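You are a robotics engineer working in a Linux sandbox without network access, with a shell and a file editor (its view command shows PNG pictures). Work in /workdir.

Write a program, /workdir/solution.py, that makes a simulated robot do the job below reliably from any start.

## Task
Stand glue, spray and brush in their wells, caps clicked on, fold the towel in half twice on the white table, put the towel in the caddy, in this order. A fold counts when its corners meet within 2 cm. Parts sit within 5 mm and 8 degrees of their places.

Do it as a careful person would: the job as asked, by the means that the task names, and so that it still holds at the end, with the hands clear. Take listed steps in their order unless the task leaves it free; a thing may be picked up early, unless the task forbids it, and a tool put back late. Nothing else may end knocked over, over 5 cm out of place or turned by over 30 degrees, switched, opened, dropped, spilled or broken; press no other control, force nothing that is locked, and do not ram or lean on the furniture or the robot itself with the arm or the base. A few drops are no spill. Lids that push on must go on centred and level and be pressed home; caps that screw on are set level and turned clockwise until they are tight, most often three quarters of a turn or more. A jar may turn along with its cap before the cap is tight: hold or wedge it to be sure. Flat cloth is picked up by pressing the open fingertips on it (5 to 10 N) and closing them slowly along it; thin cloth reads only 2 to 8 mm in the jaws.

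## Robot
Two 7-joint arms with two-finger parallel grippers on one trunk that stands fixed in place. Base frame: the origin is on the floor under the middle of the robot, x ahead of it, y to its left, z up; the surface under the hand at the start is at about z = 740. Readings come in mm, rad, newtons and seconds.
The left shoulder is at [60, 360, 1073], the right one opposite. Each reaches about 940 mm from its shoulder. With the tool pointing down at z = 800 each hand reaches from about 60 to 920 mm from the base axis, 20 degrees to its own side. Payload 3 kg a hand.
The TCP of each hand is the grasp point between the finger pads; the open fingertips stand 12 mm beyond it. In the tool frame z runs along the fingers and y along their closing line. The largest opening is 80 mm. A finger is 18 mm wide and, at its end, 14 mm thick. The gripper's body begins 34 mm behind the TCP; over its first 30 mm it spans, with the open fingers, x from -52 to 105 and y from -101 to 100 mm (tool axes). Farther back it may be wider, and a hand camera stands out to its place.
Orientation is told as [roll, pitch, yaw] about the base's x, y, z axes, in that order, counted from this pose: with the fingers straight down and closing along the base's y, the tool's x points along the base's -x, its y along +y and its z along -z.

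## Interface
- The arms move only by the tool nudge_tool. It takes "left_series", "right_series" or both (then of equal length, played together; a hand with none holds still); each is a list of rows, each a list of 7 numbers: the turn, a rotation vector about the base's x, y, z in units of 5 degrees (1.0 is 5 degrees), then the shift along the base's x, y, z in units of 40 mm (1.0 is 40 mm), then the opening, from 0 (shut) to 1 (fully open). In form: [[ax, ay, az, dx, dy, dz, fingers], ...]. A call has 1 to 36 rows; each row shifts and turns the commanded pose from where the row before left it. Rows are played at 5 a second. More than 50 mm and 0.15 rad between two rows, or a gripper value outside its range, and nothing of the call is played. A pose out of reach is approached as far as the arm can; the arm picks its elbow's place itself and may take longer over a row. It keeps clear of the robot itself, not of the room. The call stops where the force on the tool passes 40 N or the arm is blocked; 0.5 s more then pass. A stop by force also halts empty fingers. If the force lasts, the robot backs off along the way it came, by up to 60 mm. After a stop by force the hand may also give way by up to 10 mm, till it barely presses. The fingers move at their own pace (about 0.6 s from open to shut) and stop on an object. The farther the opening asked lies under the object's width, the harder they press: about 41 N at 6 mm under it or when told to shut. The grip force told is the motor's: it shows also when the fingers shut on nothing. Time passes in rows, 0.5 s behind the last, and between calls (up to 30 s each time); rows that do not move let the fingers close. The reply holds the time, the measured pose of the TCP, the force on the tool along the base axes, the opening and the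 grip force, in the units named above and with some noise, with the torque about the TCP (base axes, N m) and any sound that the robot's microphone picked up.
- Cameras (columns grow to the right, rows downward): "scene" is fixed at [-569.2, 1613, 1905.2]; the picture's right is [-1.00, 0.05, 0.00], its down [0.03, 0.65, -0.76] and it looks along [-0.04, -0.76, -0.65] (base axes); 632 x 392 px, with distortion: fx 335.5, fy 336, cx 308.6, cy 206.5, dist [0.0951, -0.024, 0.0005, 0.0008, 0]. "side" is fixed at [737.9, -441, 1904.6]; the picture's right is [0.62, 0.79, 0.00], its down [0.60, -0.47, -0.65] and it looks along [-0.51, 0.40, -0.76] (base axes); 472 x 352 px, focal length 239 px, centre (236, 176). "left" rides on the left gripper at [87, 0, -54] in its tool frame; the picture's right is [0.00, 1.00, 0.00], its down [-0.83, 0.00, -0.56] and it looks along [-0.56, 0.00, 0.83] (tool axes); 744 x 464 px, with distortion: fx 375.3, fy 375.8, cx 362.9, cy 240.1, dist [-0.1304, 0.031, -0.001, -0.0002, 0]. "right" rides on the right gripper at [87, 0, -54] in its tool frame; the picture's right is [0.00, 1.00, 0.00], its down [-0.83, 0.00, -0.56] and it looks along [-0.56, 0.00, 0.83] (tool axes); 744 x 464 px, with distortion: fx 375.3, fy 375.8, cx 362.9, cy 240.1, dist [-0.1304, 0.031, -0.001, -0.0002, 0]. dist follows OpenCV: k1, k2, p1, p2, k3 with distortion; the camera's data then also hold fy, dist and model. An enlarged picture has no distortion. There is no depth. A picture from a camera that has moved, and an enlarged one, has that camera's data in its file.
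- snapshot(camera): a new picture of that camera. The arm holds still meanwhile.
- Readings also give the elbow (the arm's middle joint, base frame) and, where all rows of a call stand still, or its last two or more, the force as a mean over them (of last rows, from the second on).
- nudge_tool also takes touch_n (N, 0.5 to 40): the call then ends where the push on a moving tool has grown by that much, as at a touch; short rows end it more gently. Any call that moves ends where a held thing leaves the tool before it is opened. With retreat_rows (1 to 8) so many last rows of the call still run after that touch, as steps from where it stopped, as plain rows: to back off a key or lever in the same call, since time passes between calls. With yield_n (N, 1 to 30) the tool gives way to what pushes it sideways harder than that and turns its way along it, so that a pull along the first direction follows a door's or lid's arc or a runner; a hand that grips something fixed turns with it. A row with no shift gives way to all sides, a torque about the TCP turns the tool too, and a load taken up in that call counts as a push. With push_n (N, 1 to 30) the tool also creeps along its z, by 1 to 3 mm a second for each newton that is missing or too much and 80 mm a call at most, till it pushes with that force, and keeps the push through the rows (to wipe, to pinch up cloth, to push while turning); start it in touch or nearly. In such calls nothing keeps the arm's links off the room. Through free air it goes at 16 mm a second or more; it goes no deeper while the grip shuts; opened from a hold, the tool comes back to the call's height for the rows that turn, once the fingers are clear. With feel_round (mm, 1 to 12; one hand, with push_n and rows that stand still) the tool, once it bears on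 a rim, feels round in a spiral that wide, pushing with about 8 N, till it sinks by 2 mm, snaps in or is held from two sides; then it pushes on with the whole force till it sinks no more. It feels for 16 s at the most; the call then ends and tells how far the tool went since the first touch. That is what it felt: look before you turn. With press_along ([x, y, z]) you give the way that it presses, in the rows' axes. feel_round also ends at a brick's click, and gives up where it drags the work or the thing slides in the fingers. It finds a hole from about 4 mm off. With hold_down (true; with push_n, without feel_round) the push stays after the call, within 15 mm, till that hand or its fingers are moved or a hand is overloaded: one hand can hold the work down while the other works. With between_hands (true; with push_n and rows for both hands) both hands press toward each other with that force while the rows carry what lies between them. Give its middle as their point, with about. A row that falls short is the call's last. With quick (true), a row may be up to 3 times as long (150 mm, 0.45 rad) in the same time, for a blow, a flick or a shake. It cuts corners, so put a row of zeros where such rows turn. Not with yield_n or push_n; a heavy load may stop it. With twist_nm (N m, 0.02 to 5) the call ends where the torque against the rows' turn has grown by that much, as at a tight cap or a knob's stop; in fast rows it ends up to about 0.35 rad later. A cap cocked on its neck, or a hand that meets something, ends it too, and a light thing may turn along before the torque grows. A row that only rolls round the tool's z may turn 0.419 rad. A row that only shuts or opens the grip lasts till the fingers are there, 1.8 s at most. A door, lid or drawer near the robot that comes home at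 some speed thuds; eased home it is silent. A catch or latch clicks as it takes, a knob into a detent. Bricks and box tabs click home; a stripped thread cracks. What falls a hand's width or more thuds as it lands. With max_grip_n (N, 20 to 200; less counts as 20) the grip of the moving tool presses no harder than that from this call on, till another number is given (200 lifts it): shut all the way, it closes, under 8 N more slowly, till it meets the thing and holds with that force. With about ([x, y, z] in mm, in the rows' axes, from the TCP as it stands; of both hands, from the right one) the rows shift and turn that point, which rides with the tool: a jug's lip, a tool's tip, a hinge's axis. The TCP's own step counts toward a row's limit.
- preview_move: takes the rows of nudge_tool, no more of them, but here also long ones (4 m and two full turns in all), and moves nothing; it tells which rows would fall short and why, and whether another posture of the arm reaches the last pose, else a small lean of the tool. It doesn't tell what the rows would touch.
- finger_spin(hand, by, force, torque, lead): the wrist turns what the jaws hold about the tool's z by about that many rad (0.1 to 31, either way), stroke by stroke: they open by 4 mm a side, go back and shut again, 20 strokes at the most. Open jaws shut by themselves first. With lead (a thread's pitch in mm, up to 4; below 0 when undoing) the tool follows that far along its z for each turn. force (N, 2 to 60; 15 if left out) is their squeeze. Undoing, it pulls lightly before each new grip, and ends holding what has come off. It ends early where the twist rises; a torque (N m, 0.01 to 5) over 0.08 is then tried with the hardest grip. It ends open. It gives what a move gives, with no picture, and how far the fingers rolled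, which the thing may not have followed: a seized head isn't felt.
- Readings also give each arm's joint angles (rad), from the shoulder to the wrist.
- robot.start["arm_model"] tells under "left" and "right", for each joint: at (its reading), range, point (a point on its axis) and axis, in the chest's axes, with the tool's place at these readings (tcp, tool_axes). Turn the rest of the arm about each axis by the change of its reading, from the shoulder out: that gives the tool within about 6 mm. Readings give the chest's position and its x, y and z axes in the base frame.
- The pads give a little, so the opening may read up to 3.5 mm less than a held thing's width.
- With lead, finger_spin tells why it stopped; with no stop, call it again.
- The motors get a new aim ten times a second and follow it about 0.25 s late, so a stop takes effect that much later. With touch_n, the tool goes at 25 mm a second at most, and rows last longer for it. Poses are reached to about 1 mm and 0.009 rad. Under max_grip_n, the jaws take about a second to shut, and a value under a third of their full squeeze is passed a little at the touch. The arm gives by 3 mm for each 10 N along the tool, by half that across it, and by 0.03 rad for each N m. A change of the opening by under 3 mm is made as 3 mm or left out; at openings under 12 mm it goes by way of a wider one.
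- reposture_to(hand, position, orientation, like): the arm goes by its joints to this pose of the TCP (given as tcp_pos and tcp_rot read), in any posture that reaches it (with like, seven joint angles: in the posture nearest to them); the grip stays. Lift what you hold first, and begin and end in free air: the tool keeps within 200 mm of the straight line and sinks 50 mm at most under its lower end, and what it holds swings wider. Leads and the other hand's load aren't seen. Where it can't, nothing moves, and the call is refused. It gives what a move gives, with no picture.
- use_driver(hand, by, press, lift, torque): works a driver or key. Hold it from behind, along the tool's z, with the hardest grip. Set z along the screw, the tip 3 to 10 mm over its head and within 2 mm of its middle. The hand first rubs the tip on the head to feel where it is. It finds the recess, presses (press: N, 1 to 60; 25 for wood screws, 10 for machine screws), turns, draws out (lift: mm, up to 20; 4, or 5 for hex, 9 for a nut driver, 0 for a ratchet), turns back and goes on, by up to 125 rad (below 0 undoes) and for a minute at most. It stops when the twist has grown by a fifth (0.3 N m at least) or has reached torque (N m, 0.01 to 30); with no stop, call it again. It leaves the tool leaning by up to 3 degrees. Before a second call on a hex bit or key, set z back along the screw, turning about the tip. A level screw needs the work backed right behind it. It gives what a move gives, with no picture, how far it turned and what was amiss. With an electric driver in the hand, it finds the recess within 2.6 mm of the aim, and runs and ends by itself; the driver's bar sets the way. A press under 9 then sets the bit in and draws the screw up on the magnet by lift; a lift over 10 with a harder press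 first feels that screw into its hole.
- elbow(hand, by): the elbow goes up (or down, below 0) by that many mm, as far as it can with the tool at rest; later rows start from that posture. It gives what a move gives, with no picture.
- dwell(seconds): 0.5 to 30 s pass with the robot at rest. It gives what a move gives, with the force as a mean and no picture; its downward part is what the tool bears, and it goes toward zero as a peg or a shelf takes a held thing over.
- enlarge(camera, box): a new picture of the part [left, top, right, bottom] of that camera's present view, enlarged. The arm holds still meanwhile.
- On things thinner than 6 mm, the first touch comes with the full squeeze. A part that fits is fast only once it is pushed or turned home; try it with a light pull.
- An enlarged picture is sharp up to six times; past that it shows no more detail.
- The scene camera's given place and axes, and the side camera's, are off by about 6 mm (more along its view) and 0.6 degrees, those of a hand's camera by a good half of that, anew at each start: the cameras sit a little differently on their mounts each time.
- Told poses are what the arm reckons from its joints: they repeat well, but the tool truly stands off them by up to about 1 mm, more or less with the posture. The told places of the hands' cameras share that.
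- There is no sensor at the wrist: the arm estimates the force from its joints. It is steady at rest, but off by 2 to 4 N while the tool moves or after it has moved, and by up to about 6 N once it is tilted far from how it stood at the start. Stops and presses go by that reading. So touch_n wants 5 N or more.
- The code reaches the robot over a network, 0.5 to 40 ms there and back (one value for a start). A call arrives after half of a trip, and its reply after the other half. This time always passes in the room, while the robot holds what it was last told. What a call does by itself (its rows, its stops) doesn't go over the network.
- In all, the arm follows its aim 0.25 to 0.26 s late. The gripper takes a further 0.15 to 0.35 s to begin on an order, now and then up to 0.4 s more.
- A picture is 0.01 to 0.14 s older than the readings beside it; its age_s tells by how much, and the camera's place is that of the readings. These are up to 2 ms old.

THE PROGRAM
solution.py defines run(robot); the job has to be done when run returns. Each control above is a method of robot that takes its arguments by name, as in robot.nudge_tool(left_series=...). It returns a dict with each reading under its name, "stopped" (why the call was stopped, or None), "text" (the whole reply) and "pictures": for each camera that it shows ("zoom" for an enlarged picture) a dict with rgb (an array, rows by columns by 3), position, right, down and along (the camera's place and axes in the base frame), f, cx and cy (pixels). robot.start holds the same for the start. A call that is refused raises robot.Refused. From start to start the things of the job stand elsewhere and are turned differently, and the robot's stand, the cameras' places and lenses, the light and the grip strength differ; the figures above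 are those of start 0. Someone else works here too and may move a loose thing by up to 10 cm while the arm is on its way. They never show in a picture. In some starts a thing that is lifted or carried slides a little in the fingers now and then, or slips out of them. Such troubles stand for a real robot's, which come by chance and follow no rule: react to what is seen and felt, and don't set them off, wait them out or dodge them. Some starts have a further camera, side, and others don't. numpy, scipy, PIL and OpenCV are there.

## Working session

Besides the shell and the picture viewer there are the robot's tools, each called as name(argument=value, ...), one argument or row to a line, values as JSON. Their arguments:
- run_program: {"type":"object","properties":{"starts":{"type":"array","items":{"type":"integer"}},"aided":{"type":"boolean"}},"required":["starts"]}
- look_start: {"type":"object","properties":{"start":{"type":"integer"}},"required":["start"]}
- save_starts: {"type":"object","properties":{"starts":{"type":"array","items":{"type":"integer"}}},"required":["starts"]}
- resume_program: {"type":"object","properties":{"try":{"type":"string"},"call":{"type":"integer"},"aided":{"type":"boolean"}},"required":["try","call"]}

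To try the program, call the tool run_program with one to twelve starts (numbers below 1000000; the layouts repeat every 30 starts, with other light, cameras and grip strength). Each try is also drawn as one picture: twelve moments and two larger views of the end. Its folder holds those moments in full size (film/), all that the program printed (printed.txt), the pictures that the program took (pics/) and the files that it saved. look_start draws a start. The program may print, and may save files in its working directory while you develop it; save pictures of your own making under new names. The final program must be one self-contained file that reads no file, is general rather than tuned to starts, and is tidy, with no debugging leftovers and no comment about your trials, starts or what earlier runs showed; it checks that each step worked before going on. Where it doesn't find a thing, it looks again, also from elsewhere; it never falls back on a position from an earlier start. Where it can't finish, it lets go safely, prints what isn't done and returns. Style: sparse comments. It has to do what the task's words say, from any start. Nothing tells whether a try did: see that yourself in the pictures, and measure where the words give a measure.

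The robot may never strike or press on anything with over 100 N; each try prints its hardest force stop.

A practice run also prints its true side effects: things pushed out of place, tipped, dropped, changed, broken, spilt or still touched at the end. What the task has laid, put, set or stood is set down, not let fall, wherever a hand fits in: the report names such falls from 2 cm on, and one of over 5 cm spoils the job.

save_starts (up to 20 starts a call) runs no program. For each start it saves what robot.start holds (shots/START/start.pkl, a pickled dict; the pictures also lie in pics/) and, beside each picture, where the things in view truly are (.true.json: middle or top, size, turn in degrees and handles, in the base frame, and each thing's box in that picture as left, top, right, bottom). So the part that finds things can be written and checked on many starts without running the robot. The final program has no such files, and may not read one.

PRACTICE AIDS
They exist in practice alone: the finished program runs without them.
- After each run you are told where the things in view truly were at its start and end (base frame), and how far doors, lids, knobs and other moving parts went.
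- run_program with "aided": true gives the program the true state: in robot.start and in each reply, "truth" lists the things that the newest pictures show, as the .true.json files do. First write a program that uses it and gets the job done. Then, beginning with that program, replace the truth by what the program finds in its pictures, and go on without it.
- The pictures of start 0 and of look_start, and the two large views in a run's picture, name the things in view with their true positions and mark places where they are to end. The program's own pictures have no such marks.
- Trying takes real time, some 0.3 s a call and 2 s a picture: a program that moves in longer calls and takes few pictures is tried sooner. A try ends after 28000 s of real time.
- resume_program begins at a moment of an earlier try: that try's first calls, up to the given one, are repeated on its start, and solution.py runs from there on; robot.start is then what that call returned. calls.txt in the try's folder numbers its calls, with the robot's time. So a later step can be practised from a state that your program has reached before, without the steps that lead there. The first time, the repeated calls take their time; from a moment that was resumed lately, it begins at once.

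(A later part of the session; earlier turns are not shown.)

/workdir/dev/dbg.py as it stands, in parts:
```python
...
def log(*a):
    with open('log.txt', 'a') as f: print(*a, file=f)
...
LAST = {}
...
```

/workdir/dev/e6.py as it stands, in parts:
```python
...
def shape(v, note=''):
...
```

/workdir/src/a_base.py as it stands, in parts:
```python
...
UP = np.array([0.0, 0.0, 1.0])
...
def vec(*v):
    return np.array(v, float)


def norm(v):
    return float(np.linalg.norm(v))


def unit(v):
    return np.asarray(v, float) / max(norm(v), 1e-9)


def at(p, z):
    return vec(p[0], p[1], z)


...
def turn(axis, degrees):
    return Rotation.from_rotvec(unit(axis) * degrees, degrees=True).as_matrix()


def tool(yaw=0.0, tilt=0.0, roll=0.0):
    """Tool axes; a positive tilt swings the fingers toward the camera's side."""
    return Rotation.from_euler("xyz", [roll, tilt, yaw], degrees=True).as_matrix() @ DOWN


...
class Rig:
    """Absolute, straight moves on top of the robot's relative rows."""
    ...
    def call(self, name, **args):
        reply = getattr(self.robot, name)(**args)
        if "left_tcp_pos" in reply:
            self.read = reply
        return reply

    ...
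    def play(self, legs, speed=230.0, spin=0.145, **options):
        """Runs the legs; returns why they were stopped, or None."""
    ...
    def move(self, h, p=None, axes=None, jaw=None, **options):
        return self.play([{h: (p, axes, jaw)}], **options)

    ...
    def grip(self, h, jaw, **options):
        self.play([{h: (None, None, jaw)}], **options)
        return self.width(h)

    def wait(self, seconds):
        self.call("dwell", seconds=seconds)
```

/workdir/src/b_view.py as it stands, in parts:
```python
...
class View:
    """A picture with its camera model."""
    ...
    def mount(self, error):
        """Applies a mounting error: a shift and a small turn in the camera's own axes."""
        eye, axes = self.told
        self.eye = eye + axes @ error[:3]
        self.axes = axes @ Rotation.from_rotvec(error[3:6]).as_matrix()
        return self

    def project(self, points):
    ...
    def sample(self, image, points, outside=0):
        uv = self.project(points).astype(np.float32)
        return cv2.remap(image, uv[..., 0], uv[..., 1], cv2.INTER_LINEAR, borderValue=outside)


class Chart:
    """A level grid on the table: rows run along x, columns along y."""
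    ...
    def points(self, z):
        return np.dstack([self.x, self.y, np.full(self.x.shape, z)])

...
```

View /workdir/view/a.png

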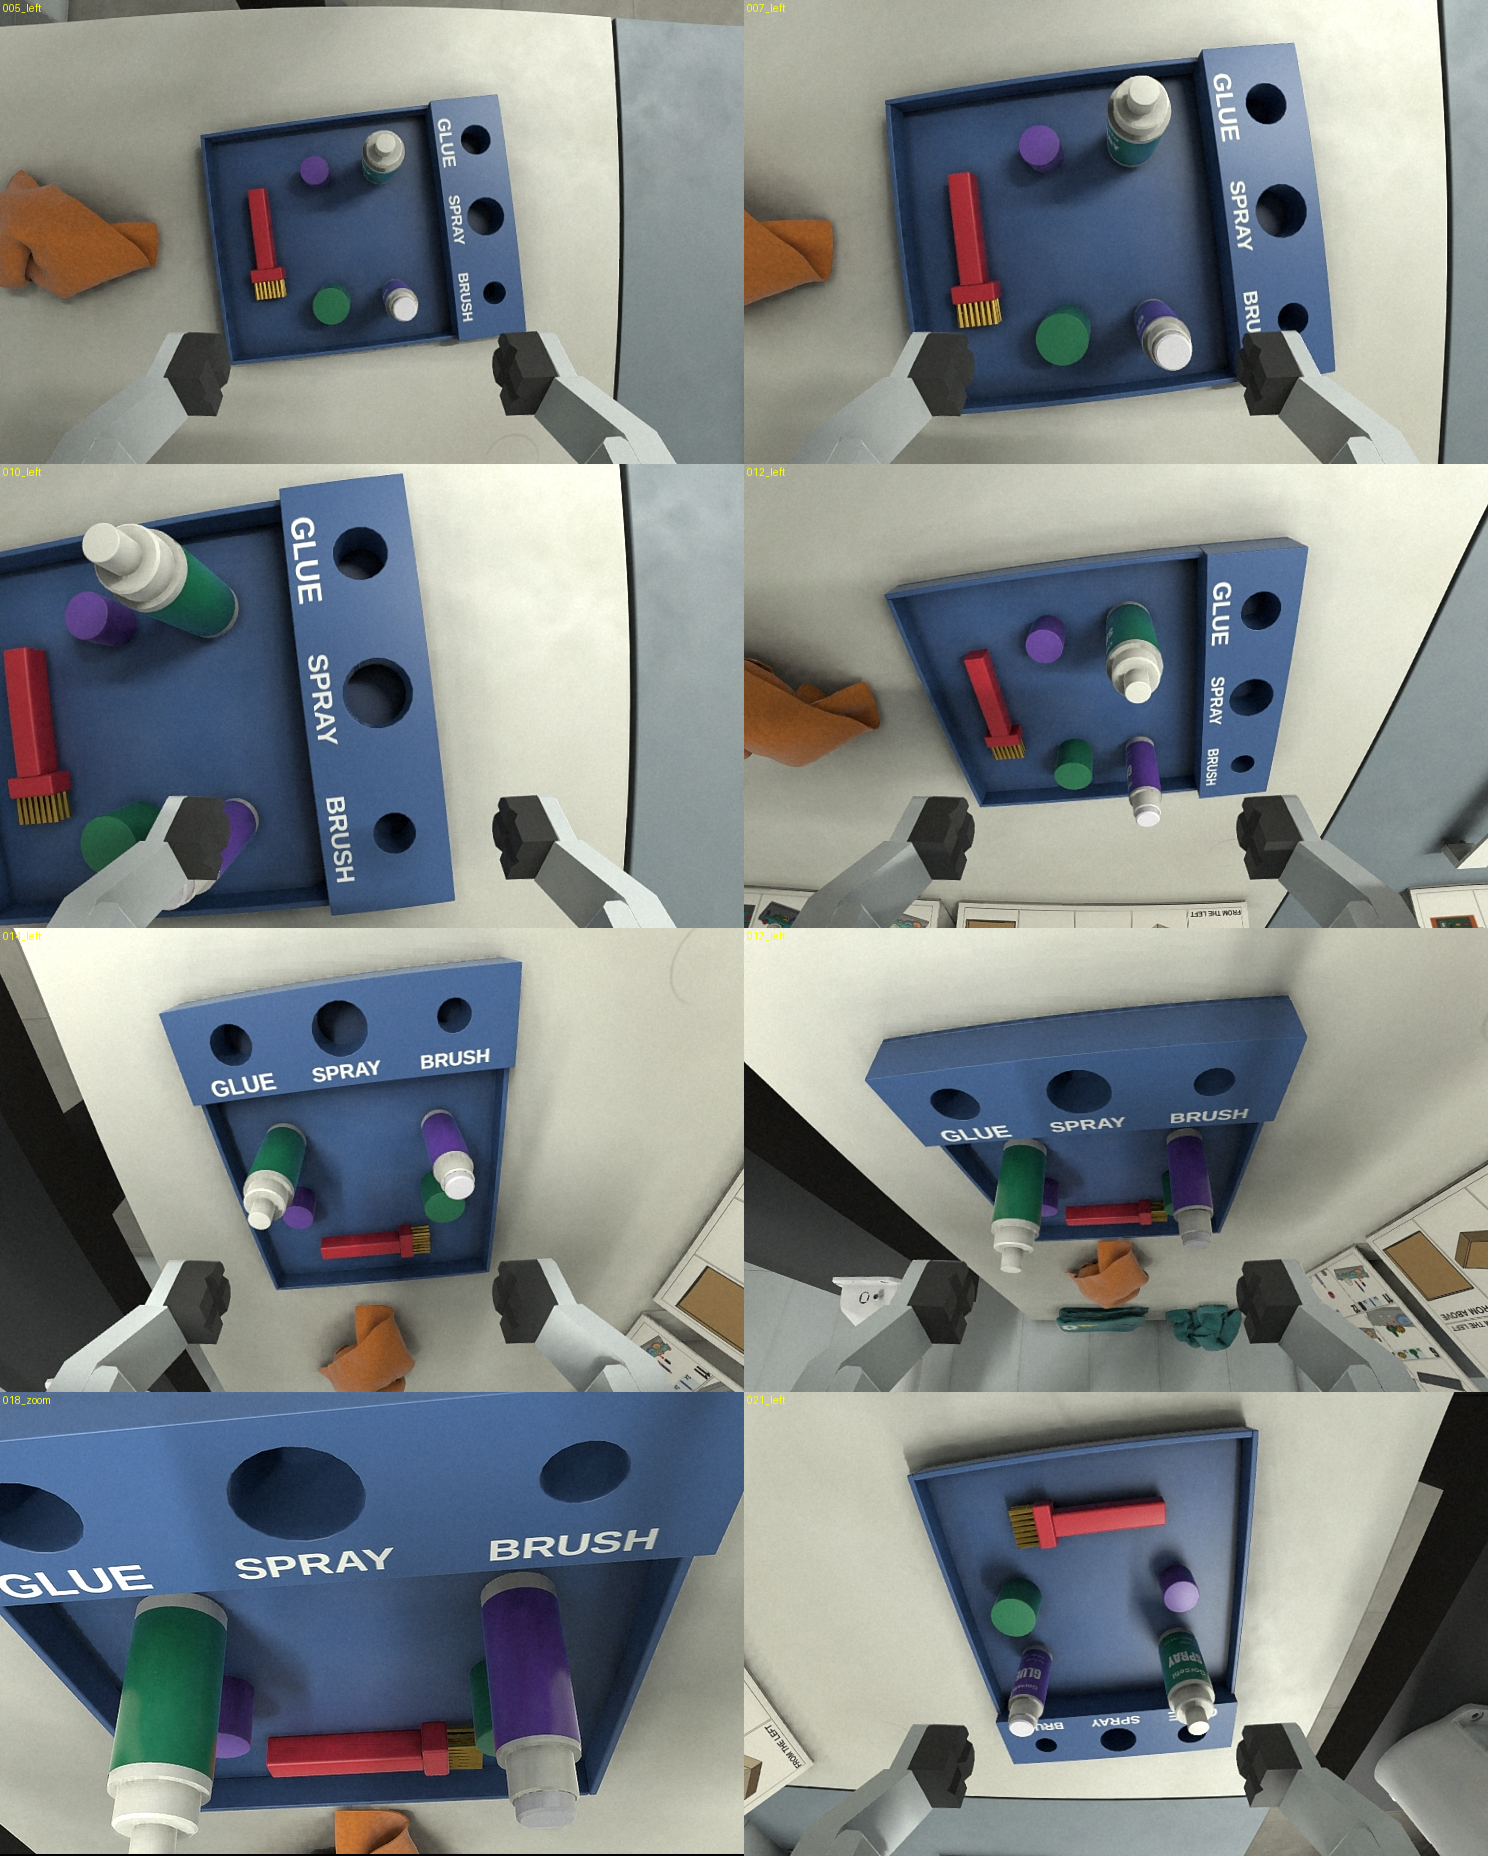

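```bash
cd /workdir && python3 - <<'EOF'
import pickle, numpy as np
s=pickle.load(open('shots/0/start.pkl','rb'))
print([k for k in s])
import pprint
pprint.pprint(s['arm_model'],width=200,compact=True)
print({k:v for k,v in s['pictures']['left'].items() if k!='rgb'})
EOF
cat > dev/rect.py <<'EOF'
import sys,pickle
exec(open('/workdir/src/a_base.py').read()); exec(open('/workdir/src/b_view.py').read())
sh=pickle.load(open('/workdir/runs/014_start0/shots.pkl','rb'))
cd=sh[0][1]['caddyT']; c=vec(*cd['top'][:2],0); Rz=turn(UP,cd['yaw'])
out=[]
for i in (2,4):
    v=View(sh[i][0]); ch=Chart((-120,95),(120,185),0.2)
    P=ch.points(772)@Rz.T+c
    im=v.sample(v.rgb,P).transpose(1,0,2)[::-1].copy()
    for x in range(-120,120,10): cv2.line(im,(int((x+120)*5),0),(int((x+120)*5),15 if x%50 else 450),(255,255,0),1)
    for y in range(100,185,10): cv2.line(im,(0,int((185-y)*5)),(15 if y%50 else 1200,int((185-y)*5)),(255,255,0),1)
    out.append(im)
cv2.imwrite('/workdir/view/a.png',np.vstack(out)[...,::-1])
EOF
python3 dev/rect.py
```

```text
['stopped', 'text', 'time', 'left_tcp_pos', 'left_tcp_rot', 'left_wrist_force', 'left_moment', 'left_gripper_width', 'left_grip_force', 'left_joint angles', 'left_elbow', 'right_tcp_pos', 'right_tcp_rot', 'right_wrist_force', 'right_moment', 'right_gripper_width', 'right_grip_force', 'right_joint angles', 'right_elbow', 'chest position', 'chest axes', 'pictures', 'arm_model']
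{'left': {'at': [0.07453, -0.03526, 0.12531, 2.33438, 0.00733, 0.84107, 0.19548],
          'axis': [[0.0, 0.0, -1.0], [0.0745, 0.9972, 0.0], [0.0351, -0.0026, -0.9994], [0.1984, 0.9801, 0.0044], [-0.7318, 0.1452, 0.6659], [0.1936, 0.9811, -0.0011], [-0.0008, 0.0012, 1.0]],
          'point': [[60.0, 360.0, 0.0], [60.0, 360.0, 0.0], [48.9, 360.8, 315.8], [129.7, 344.5, 318.7], [464.5, 277.5, 124.5], [464.5, 277.5, 124.5], [550.9, 260.4, 17.6]],
          'range': [[-2.86234, 2.86234], [-1.72788, 1.72788], [-2.86234, 2.86234], [0.10472, 3.03687], [-2.86234, 2.86234], [-0.57596, 3.12414], [-3.64774, 2.07694]],
          'slides': [False, False, False, False, False, False, False],
          'tcp': [551.0, 260.2, -82.4],
          'tool_axes': [[-1.0, -0.0006, -0.0008], [-0.0006, 1.0, -0.0012], [0.0008, -0.0012, -1.0]]},
 'right': {'at': [0.30892, -0.19879, 0.09477, 2.28917, 0.01728, 1.05069, 0.39968],
           'axis': [[0.0, 0.0, 1.0], [-0.3041, 0.9526, 0.0], [-0.1882, -0.0601, 0.9803], [-0.391, 0.9202, -0.0187], [0.8021, 0.3308, -0.4972], [-0.3832, 0.9237, -0.0037], [0.0012, -0.0035, -1.0]],
           'point': [[60.0, -360.0, 0.0], [60.0, -360.0, 0.0], [0.5, -379.0, 309.8], [74.9, -347.1, 326.0], [420.1, -202.8, 206.6], [420.1, -202.8, 206.6], [501.5, -169.4, 99.6]],
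           'range': [[-2.86234, 2.86234], [-1.72788, 1.72788], [-2.86234, 2.86234], [0.10472, 3.03687], [-2.86234, 2.86234], [-0.57596, 3.12414], [-3.64774, 2.07694]],
           'slides': [False, False, False, False, False, False, False],
           'tcp': [501.6, -169.8, -0.4],
           'tool_axes': [[-1.0, 0.0065, -0.0012], [0.0065, 1.0, -0.0035], [0.0012, -0.0035, -1.0]]}}
{'position': array([ 464.6,  260.8, 1044.2]), 'right': array([-7.0e-04,  1.0e+00, -1.8e-03]), 'down': array([0.8271, 0.0016, 0.562 ]), 'along': array([ 0.562 , -0.0012, -0.8271]), 'f': 375.3, 'cx': 362.9, 'cy': 240.1, 'fy': 375.8, 'dist': array([-0.1304,  0.031 , -0.001 , -0.0002,  0.    ]), 'model': 'radial', 'age_s': 0.14}
```

View /workdir/view/a.png

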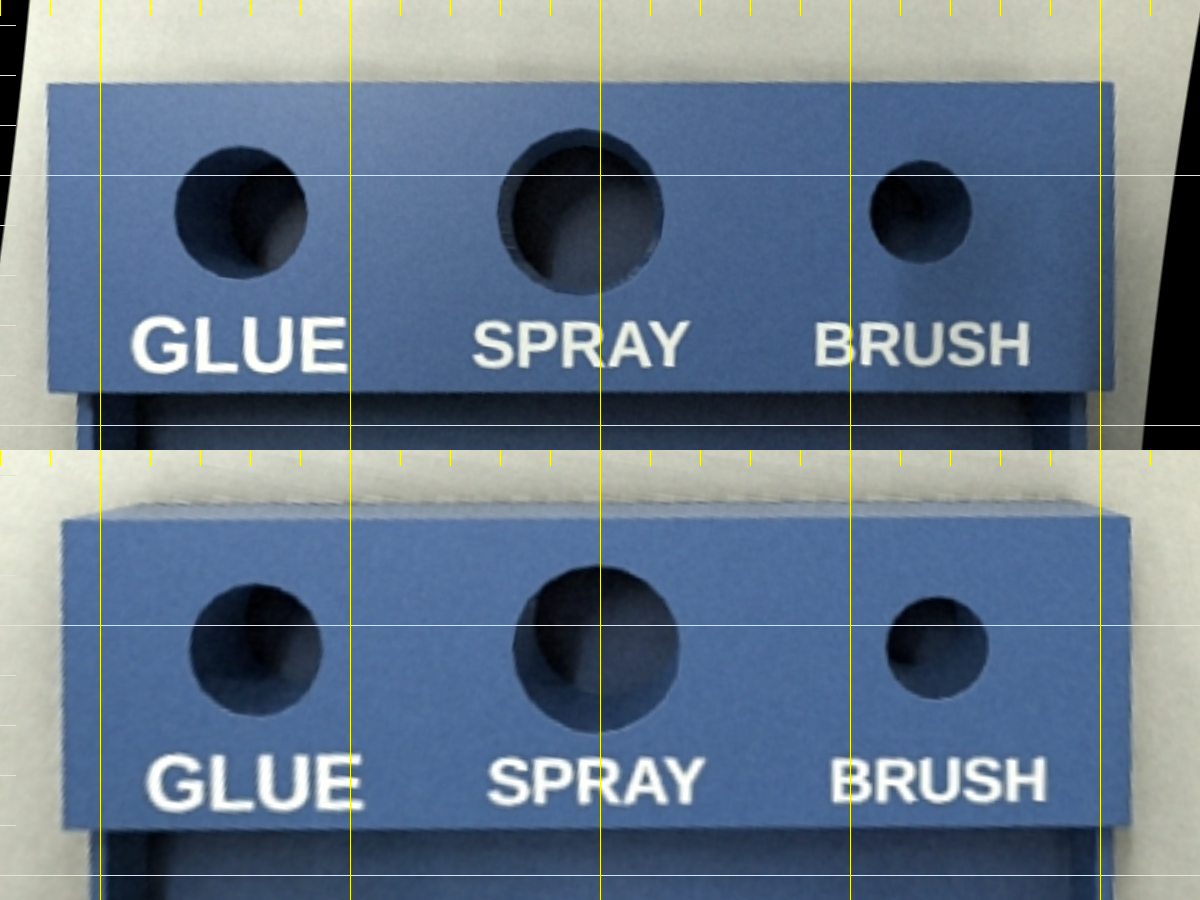

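```bash
cd /workdir && cat > dev/fit0.py <<'EOF'
import sys,pickle
exec(open('/workdir/src/a_base.py').read()); exec(open('/workdir/src/b_view.py').read())
np.set_printoptions(precision=2,suppress=True,linewidth=160)
sh=pickle.load(open('/workdir/runs/014_start0/shots.pkl','rb'))
cd=sh[0][1]['caddyT']
views=[View(s[0]) for s in sh]
views=[views[i] for i in (0,1,2,3,4,5,7)]
def model(q):
    # q: x y yaw | ztop hw yfar ywell xw r1 r2 r3 zrim hw2 ynear
    x,y,yaw,zt,hw,yf,yw,xw,r1,r2,r3,zr,hw2,yn=q
    P=[];N=[];K=[]
    a=np.linspace(0,2*np.pi,32,endpoint=False)
    for cx,r in ((-xw,r1),(0,r2),(xw,r3)):
        n=np.c_[np.cos(a),np.sin(a),0*a]; P.append(vec(cx,yw,zt)+r*n); N.append(n); K+= [0]*32
    def seg(a,b,n,k):
        P.append(np.linspace(a,b,k)); N.append(np.tile(n,(k,1))); K.extend([1]*k)
    seg((-100,yf,zt),(100,yf,zt),(0,1,0),30)
    for s in (-1,1):
        seg((s*hw,112,zt),(s*hw,164,zt),(s,0,0),10)
        seg((s*hw2,-100,zr),(s*hw2,90,zr),(s,0,0),30)
    seg((-100,yn,zr),(100,yn,zr),(0,-1,0),30)
    R=turn(UP,yaw)
    return np.vstack(P)@R.T+vec(x,y,0),np.vstack(N)@R.T,np.array(K)
def find(v,img,P,N,reach):
    uv=v.project(P); T=np.cross(UP,N); t=v.project(P+T)-uv; n=np.c_[t[:,1],-t[:,0]]; n/=np.linalg.norm(n,axis=1)[:,None]
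    n*=np.sign(np.sum(n*(v.project(P+N)-uv),1))[:,None]
    s=np.arange(-reach-1,reach+1.01,0.25)
    g=(uv[:,None]+n[:,None]*s[None,:,None]).astype(np.float32)
    prof=cv2.remap(img,g[...,0],g[...,1],cv2.INTER_CUBIC,borderMode=cv2.BORDER_REPLICATE)
    d=ndimage.gaussian_filter1d(prof,2.5,axis=1,order=1)[:,4:-4]*4; k=d.argmax(1); m=d.max(1)
    ok=(k>0)&(k<d.shape[1]-1)&(m>3)&(uv[:,0]>8)&(uv[:,0]<735)&(uv[:,1]>8)&(uv[:,1]<325)
    return uv+n*s[4:-4][k][:,None],n,ok
q=vec(*cd['top'][:2],cd['yaw'],772,110,170,143,70,13.7,17.2,10.5,762,110,-110); e=np.zeros(6)
imgs=[v.rgb.astype(np.float32).mean(2) for v in views]
for reach in (10,10,6,4,3,2,2):
    P,N,K=model(q); obs=[]
    for v,img in zip(views,imgs):
        v.mount(e); uv,n,ok=find(v,img,P,N,reach)
        ok&=(K==0)|(np.sum((v.eye-P)*N,1)<0)
        obs.append((uv,n,ok))
    def res(z):
        P,N,K=model(z[:14]); r=[]
        for v,(uv,n,ok) in zip(views,obs):
            v.mount(z[14:]*vec(1,1,1,.001,.001,.001)); r.append(np.sum((v.project(P)-uv)*n,1)[ok])
        return np.concatenate(r)
    s=least_squares(res,np.r_[q,e*vec(1,1,1,1e3,1e3,1e3)],loss='cauchy',f_scale=max(0.4,reach/5))
    q=s.x[:14]; e=s.x[14:]*vec(1,1,1,.001,.001,.001)
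    print(reach,len(s.fun),np.median(abs(s.fun)).round(2),q,s.x[14:])
pickle.dump((q,e),open('/workdir/view/fit0.pkl','wb'))
EOF
python3 dev/fit0.py
```

```text
10 1040 0.48 [484.23 100.12   7.54 770.6  109.6  198.73 171.87  69.81  13.3   16.76   9.69 763.21 108.26 -74.88] [ -1.25   0.92  -3.56 -10.62   8.13  -1.8 ]
10 1051 0.47 [ 479.74  135.35    7.62  770.58  109.23  163.06  136.28   69.73   13.53   17.07   10.39  763.79  107.83 -109.79] [ -1.59   0.61  -3.17 -12.09   9.37  -2.65]
6 1061 0.36 [ 472.9   185.95    7.59  770.52  109.87  112.     85.23   69.75   13.54   17.05   10.38  762.91  108.66 -161.42] [ -1.45   0.82  -3.22 -11.15   8.64  -2.41]
4 948 0.3 [ 464.4   248.05    7.47  770.23  109.23   49.01   22.31   69.66   13.52   17.03   10.37  761.75  109.37 -224.59] [-1.61  1.02 -2.68 -9.56  8.42 -1.76]
3 869 0.3 [ 471.33  195.74    7.58  770.19  108.55  101.94   75.2    69.74   13.54   17.05   10.36  762.41  108.7  -171.47] [ -1.57   0.45  -2.98 -11.88   8.31  -2.48]
2 932 0.29 [ 462.25  262.68    7.61  770.2   108.04   34.21    7.48   69.57   13.52   17.03   10.36  761.06  109.72 -239.35] [ -1.83   0.34  -2.6  -12.25   9.33  -3.84]
2 827 0.26 [ 457.48  297.36    7.61  770.04  107.62   -0.94  -27.62   69.56   13.51   17.02   10.36  760.76  109.32 -274.51] [ -1.88   0.22  -2.4  -12.36   9.06  -4.21]
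```

```bash
cd /workdir && python3 - <<'EOF'
s=open('dev/fit0.py').read()
s=s.replace("        return np.concatenate(r)","        return np.concatenate(r+[[10*(z[5]-170)]]+([[10*(z[3]-float(sys.argv[1]))]] if len(sys.argv)>1 else []))")
s+='''
P,N,K=model(q)
for i,(v,(uv,n,ok)) in enumerate(zip(views,obs)):
    v.mount(e)
    def r2(d): return np.sum((v.project(P+d)-uv)*n,1)[ok]
    s=least_squares(r2,np.zeros(3),loss='cauchy',f_scale=0.4); print(i,s.x,np.median(abs(s.fun)).round(2),ok.sum())
ims=[]
for v,(uv,n,ok) in zip(views,obs):
    im=cv2.resize(v.rgb,None,fx=2,fy=2,interpolation=cv2.INTER_CUBIC)
    for p,o in zip(v.project(P),ok): cv2.circle(im,(int(p[0]*2+1),int(p[1]*2+1)),1,(0,255,0) if o else (255,0,0),-1)
    ims.append(im)
cv2.imwrite('/workdir/view/a.png',np.hstack([ims[1][:,200:1250],ims[4][:,250:1100]])[...,::-1])
'''
open('dev/fit0.py','w').write(s)
EOF
python3 dev/fit0.py 772 | tail -8; python3 dev/fit0.py | tail -8
```

```text
2 1054 0.25 [ 480.54  128.64    7.61  770.37  109.52  170.    143.19   69.91   13.56   17.08   10.38  762.21  108.91 -103.94] [ -1.33   0.49  -3.6  -12.03   7.82  -1.98]
0 [-0.62 -0.42 -0.07] 0.23 187
1 [ 0.26 -0.14  0.44] 0.19 171
2 [-0.43 -0.02 -1.03] 0.31 116
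3 [ 0.22  0.43 -0.46] 0.2 152
4 [-0.04 -0.26 -0.05] 0.21 164
5 [0.03 0.27 0.12] 0.18 198
6 [ 0.74 -3.69  0.25] 0.3 64
2 1053 0.26 [ 480.55  128.62    7.61  770.34  109.49  170.    143.2    69.9    13.56   17.08   10.38  762.16  108.9  -103.88] [ -1.35   0.45  -3.52 -12.11   7.91  -1.95]
0 [-0.64 -0.43 -0.04] 0.23 187
1 [ 0.25 -0.13  0.41] 0.15 171
2 [-0.44 -0.02 -1.04] 0.34 116
3 [ 0.2   0.41 -0.43] 0.2 152
4 [-0.05 -0.26 -0.06] 0.21 164
5 [0.03 0.26 0.12] 0.21 198
6 [ 0.68 -3.16  0.25] 0.31 64
```

View /workdir/view/a.png

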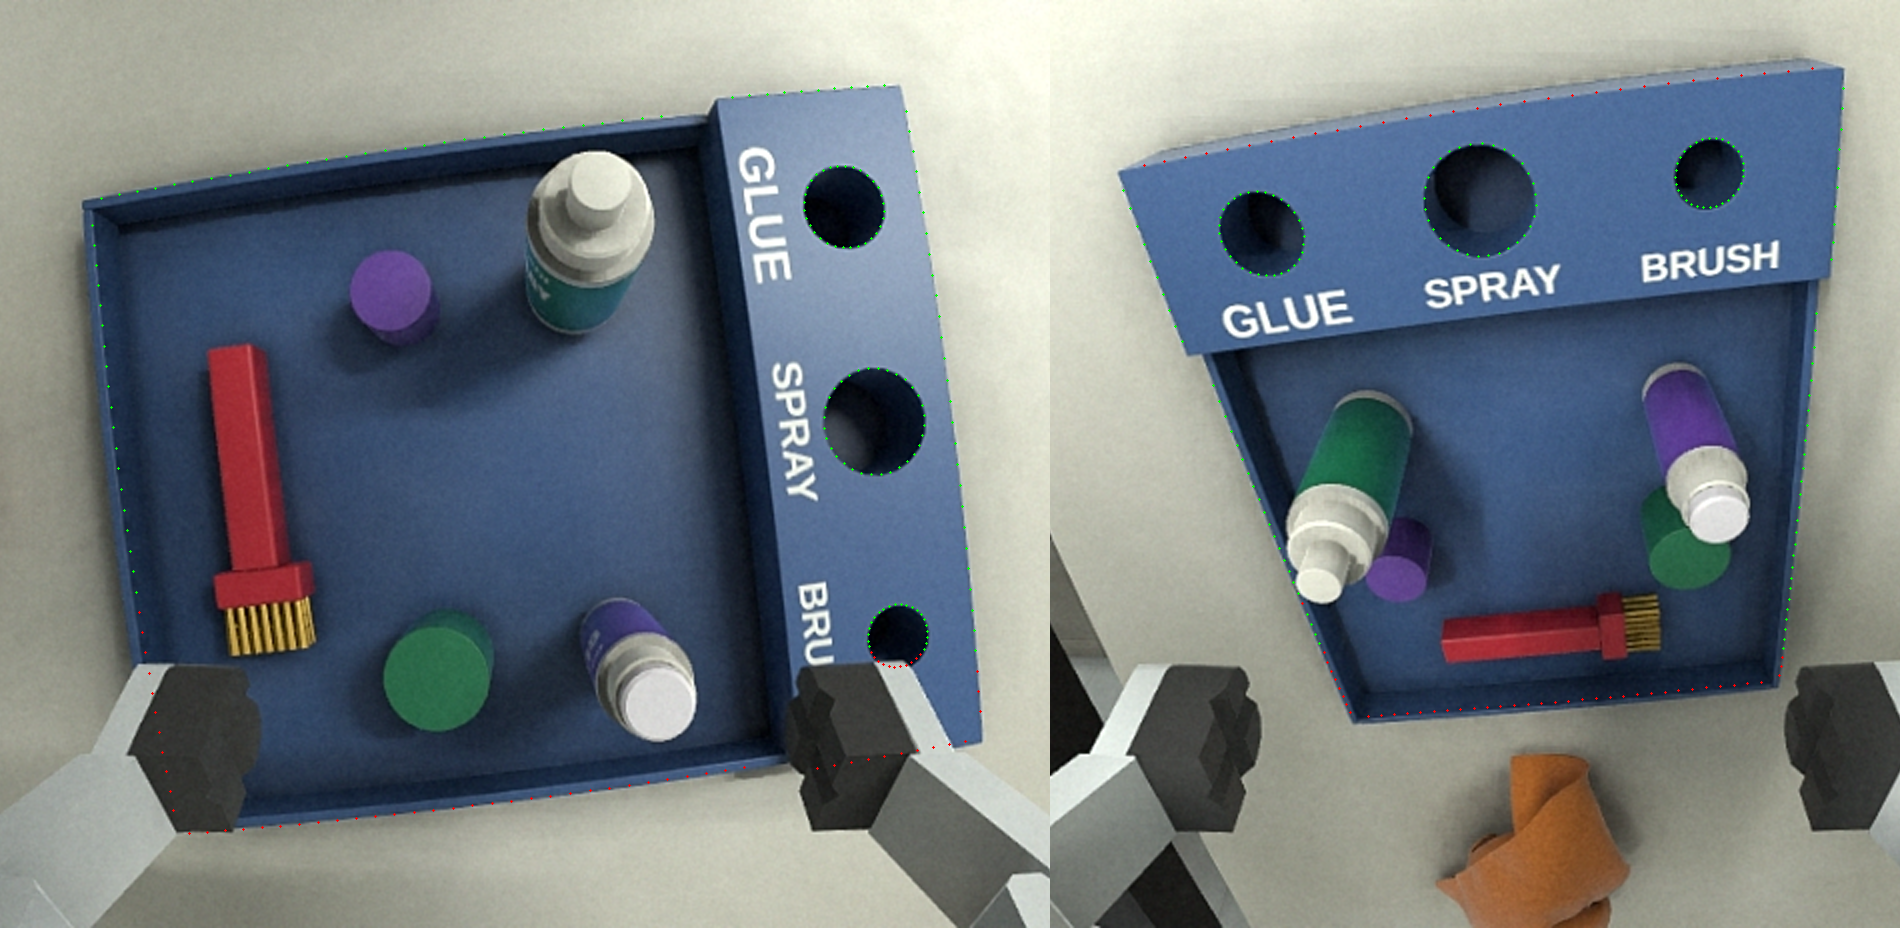

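```bash
cd /workdir && cat > dev/fit1.py <<'EOF'
import sys,pickle
exec(open('/workdir/src/a_base.py').read()); exec(open('/workdir/src/b_view.py').read())
np.set_printoptions(precision=2,suppress=True,linewidth=160)
sh=pickle.load(open('/workdir/runs/014_start0/shots.pkl','rb'))
q,e=pickle.load(open('/workdir/view/fit0.pkl','rb'))
c=vec(q[0],q[1],0); Rz=turn(UP,q[2])
out=[]
for loc,prof in (((62,55),[(12.5,744),(12.5,748),(12.5,800),(12.5,804),(10.5,804),(10.5,820),(9,820),(9,828)]),((-60,55),[(16,744),(16,748),(16,804),(16,810),(13,810),(13,822),(7,822),(7,840)])):
  for i in (5,4,7,3):
    v=View(sh[i][0]).mount(e); p=c+Rz@vec(*loc,0)
    d=unit(at(p-v.eye,0)); s=np.cross(d,UP)
    a,z=np.meshgrid(np.arange(-22,22,0.2),np.arange(850,730,-0.2))
    P=p+a[...,None]*s+z[...,None]*UP
    im=v.sample(v.rgb,P).copy()
    for zz in range(740,850,10): cv2.line(im,(0,(850-zz)*5),(20 if zz%50 else 40,(850-zz)*5),(255,255,0),1)
    for r,zz in prof:
        for sg in (-1,1): cv2.circle(im,(int((22+sg*r)*5),int((850-zz)*5)),2,(255,0,0),-1)
    out.append(im)
top=np.hstack(out)
v=View(sh[1][0]).mount(e); ch=Chart((-88,-88),(88,-35),0.1)
im=v.sample(v.rgb,ch.points(757)@Rz.T+c).transpose(1,0,2)[::-1].copy()
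for x in range(-80,90,10): cv2.line(im,(int((x+88)*10),0),(int((x+88)*10),25 if x%50 else 100),(255,255,0),1)
for y in range(-80,-35,10): cv2.line(im,(0,int((-35-y)*10)),(100,int((-35-y)*10)),(255,255,0),1)
cv2.imwrite('/workdir/view/a.png',np.vstack([top[:,:1760],im[:,:1760]])[...,::-1])
EOF
python3 dev/fit1.py
```

```text
(no output)
```

View /workdir/view/a.png

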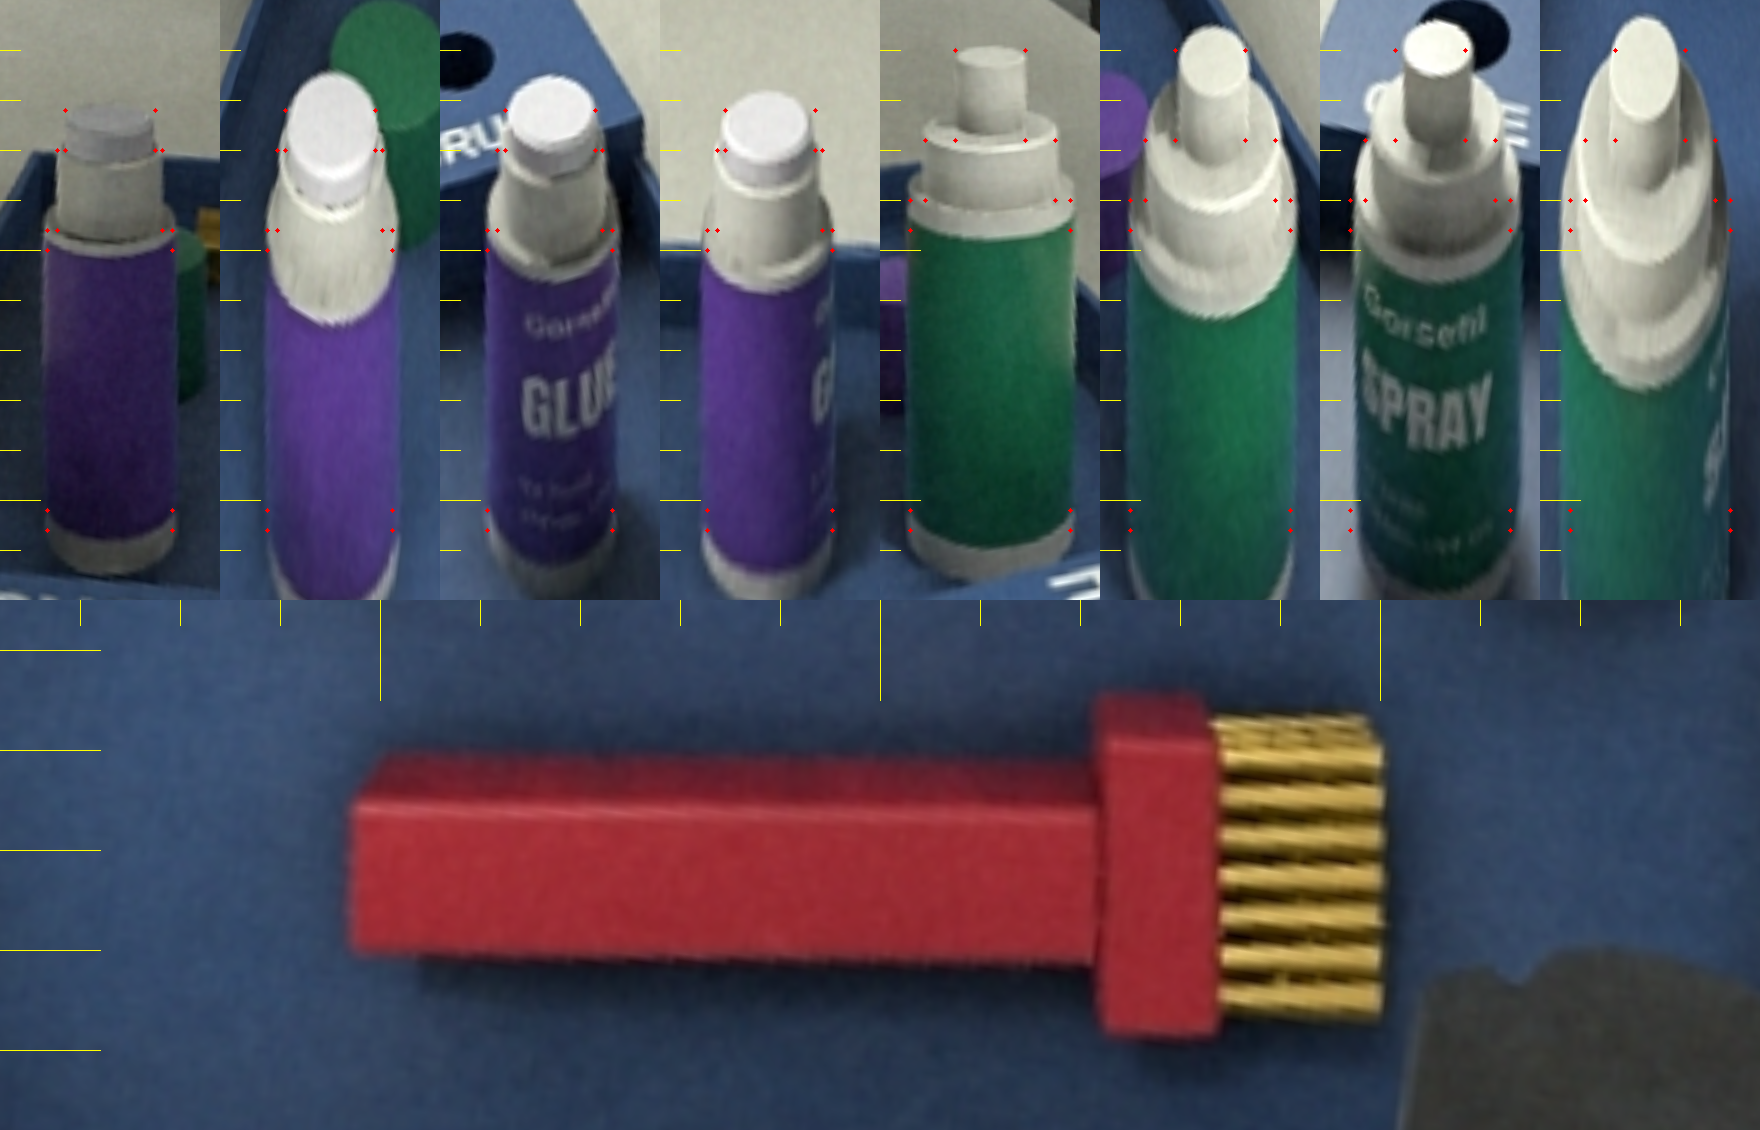

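```bash
cd /workdir && cat > dev/cal0.py <<'EOF'
EYE = vec(87, 0, -54)
def cmodel(q):
    x,y,yaw=q
    zt,hw,yf,yw,xw,r1,r2,r3,zr,hw2,yn=772,110,170,143,70,13.5,17,10.4,762,110,-110
    P=[];N=[];K=[]
    a=np.linspace(0,2*np.pi,32,endpoint=False)
    for cx,r in ((-xw,r1),(0,r2),(xw,r3)):
        n=np.c_[np.cos(a),np.sin(a),0*a]; P.append(vec(cx,yw,zt)+r*n); N.append(n); K+= [0]*32
    def seg(a,b,n,k):
        P.append(np.linspace(a,b,k)); N.append(np.tile(n,(k,1))); K.extend([1]*k)
    seg((-100,yf,zt),(100,yf,zt),(0,1,0),30)
    for s in (-1,1):
        seg((s*hw,112,zt),(s*hw,164,zt),(s,0,0),10)
        seg((s*hw2,-100,zr),(s*hw2,90,zr),(s,0,0),30)
    seg((-100,yn,zr),(100,yn,zr),(0,-1,0),30)
    R=turn(UP,yaw)
    return np.vstack(P)@R.T+vec(x,y,0),np.vstack(N)@R.T,np.array(K)
def cfind(v,img,P,N,reach):
    uv=v.project(P); T=np.cross(UP,N); t=v.project(P+T)-uv; n=np.c_[t[:,1],-t[:,0]]; n/=np.linalg.norm(n,axis=1)[:,None]+1e-9
    n*=np.sign(np.sum(n*(v.project(P+N)-uv),1))[:,None]
    s=np.arange(-reach-1,reach+1.01,0.25)
    g=(uv[:,None]+n[:,None]*s[None,:,None]).astype(np.float32)
    prof=cv2.remap(img,g[...,0],g[...,1],cv2.INTER_CUBIC,borderMode=cv2.BORDER_REPLICATE)
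    d=ndimage.gaussian_filter1d(prof,2.5,axis=1,order=1)[:,4:-4]*4; k=d.argmax(1); m=d.max(1)
    ok=(k>0)&(k<d.shape[1]-1)&(m>3)&(uv[:,0]>8)&(uv[:,0]<735)&(uv[:,1]>8)&(uv[:,1]<325)
    return uv+n*s[4:-4][k][:,None],n,ok
SC=vec(1,1,1,.001,.001,.001)
def calib(views,q):
    e=np.zeros(6); imgs=[v.rgb.astype(np.float32).mean(2) for v in views]
    for reach in (12,10,6,4,3,2,2):
        P,N,K=cmodel(q); obs=[]
        for v,img in zip(views,imgs):
            v.mount(e*SC); uv,n,ok=cfind(v,img,P,N,reach)
            ok&=(K==0)|(np.sum((v.eye-P)*N,1)<0)
            obs.append((uv,n,ok))
        def res(z):
            P,N,K=cmodel(z[:3]); r=[z[3:]/vec(4,4,4,8,8,8)*0.3]
            for v,(uv,n,ok) in zip(views,obs):
                v.mount(z[3:]*SC); r.append(np.sum((v.project(P)-uv)*n,1)[ok])
            return np.concatenate(r)
        s=least_squares(res,np.r_[q,e],loss='cauchy',f_scale=max(0.4,reach/5))
        q=s.x[:3]; e=s.x[3:]
    log('calib',len(s.fun),np.median(abs(s.fun)).round(2),q.round(2),e.round(2))
    return q,e*SC
def survey(g):
    g.call('snapshot', camera='scene'); g.call('snapshot', camera='side')
    cd = LAST['caddyT']; c = vec(*cd['top']); Rz = turn(UP, cd['yaw'])
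    mid = c + Rz @ vec(0, 50, 0)
    g.move('right', vec(420, -350, 1050))
    views=[]
    for eye,R in ((at(mid, 1050), tool(0, 30)),(at(mid + vec(-150, 0, 0), 1000), tool(0, 0)),(at(mid + vec(0, 150, 0), 1000), tool(-90, 0))):
        g.move('left', eye - R @ EYE, R, 80)
        views.append(View(g.call('snapshot', camera='left')['pictures']['left']))
    return calib(views,vec(*cd['top'][:2],cd['yaw']))
def tr(g,name,cam='left'):
    g.call('snapshot',camera=cam); t=LAST.get(name); log('   TRUE',name,t['centre'],'tilt',t.get('tilt'),'yaw',t.get('yaw'),'| caddy',LAST['caddyT']['top'],LAST['caddyT']['yaw'])
EOF
cat > dev/e12.py <<'EOF'
def run(robot):
    g = Rig(robot); h='left'
    q,e=survey(g)
    Rz=turn(UP,q[2]); L=lambda x,y,z: vec(q[0],q[1],z)+Rz@vec(x,y,0)
    R=tool(0)
    # touch heights
    for p in (L(-35,143,795),L(0,10,767),L(0,215,763)):
        g.play([{h:(at(p,900),R,0)},{h:(p,)}]); g.move(h,p-vec(0,0,18),speed=8,touch_n=6); g.wait(0.5); g.move(h,at(p,900))
    p=L(62,55,799)
    g.play([{h:(at(p,880),R,50)}]); tr(g,'glue stick')
    g.move(h,p,speed=120); g.grip(h,0); tr(g,'glue stick')
    w=L(-70,143,799+28+4)
    g.play([{h:(at(p,845),)},{h:(at(w,845),)},{h:(w,),'speed':60}],speed=120); tr(g,'glue stick')
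    for d in ((0,0),(1,0),(-1,0),(0,1),(0,-1),(2,0),(0,-2)):
        log('offset',d)
        g.move(h,w+vec(*d,0)); g.move(h,w+vec(*d,-14),speed=12,touch_n=6); g.call('snapshot',camera=h); g.move(h,w+vec(*d,0),R,speed=60)
    g.move(h,w+vec(2.5,1,-2))
    g.play([{h:(),'rows':10}],push_n=8,feel_round=5); tr(g,'glue stick')
EOF
cat src/a_base.py src/b_view.py dev/dbg.py dev/cal0.py dev/e12.py > solution.py
```

```text
(no output)
```

run_program(
  starts=[0],
  aided=true,
)

```text
start 0: the program ran to its end; ended at 66 s after 59 calls; force stops 1, the hardest at 42 N; side effects: cd glue is still touched; picture: runs/015_start0/film.png
truly, at the start (base frame, mm): glue stick middle [535.0, 191.0, 786.0], turned 7.0 degrees; bed spray middle [413.0, 177.0, 792.0], turned 7.0 degrees; nozzle brush middle [487.0, 67.0, 752.0], turned 97.0 degrees; glue cap middle [421.0, 117.0, 757.0], turned 7.0 degrees; spray cap middle [542.0, 132.0, 760.0], turned 7.0 degrees; towel middle [480.0, -156.0, 765.0], its own corners [[434.0, -187.0, 760.0], [498.0, -250.0, 758.0], [407.0, -207.0, 741.0], [508.0, -67.0, 741.0]], 18% lying open; white table top [646.0, -183.0, 740.0], turned -90.0 degrees; caddy top [480.0, 129.0, 744.0], turned 7.0 degrees; caddy middle [476.0, 159.0, 756.0], turned 7.0 degrees; box leaflet middle [935.0, 157.0, 873.0], turned -90.0 degrees; fan carrier middle [636.0, 639.0, 764.0], turned 0.0 degrees
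truly, at the end (base frame, mm): glue stick middle [392.0, 265.0, 787.0], turned 7.0 degrees; bed spray middle [413.0, 177.0, 792.0], turned 6.0 degrees; nozzle brush middle [486.0, 67.0, 752.0], turned 97.0 degrees; glue cap middle [420.0, 118.0, 757.0], turned 7.0 degrees; spray cap middle [541.0, 132.0, 760.0], turned 7.0 degrees; towel middle [480.0, -156.0, 765.0], its own corners [[434.0, -187.0, 760.0], [498.0, -250.0, 758.0], [407.0, -207.0, 741.0], [508.0, -67.0, 741.0]], 18% lying open; white table top [646.0, -183.0, 740.0], turned -90.0 degrees; caddy top [479.0, 130.0, 744.0], turned 7.0 degrees; caddy middle [476.0, 160.0, 756.0], turned 7.0 degrees; folded teal t-shirt middle [461.0, -641.0, 771.0], turned -89.0 degrees; folded teal t-shirt middle [469.0, -637.0, 750.0], turned -91.0 degrees; fan carrier middle [636.0, 639.0, 764.0], turned 0.0 degrees
```

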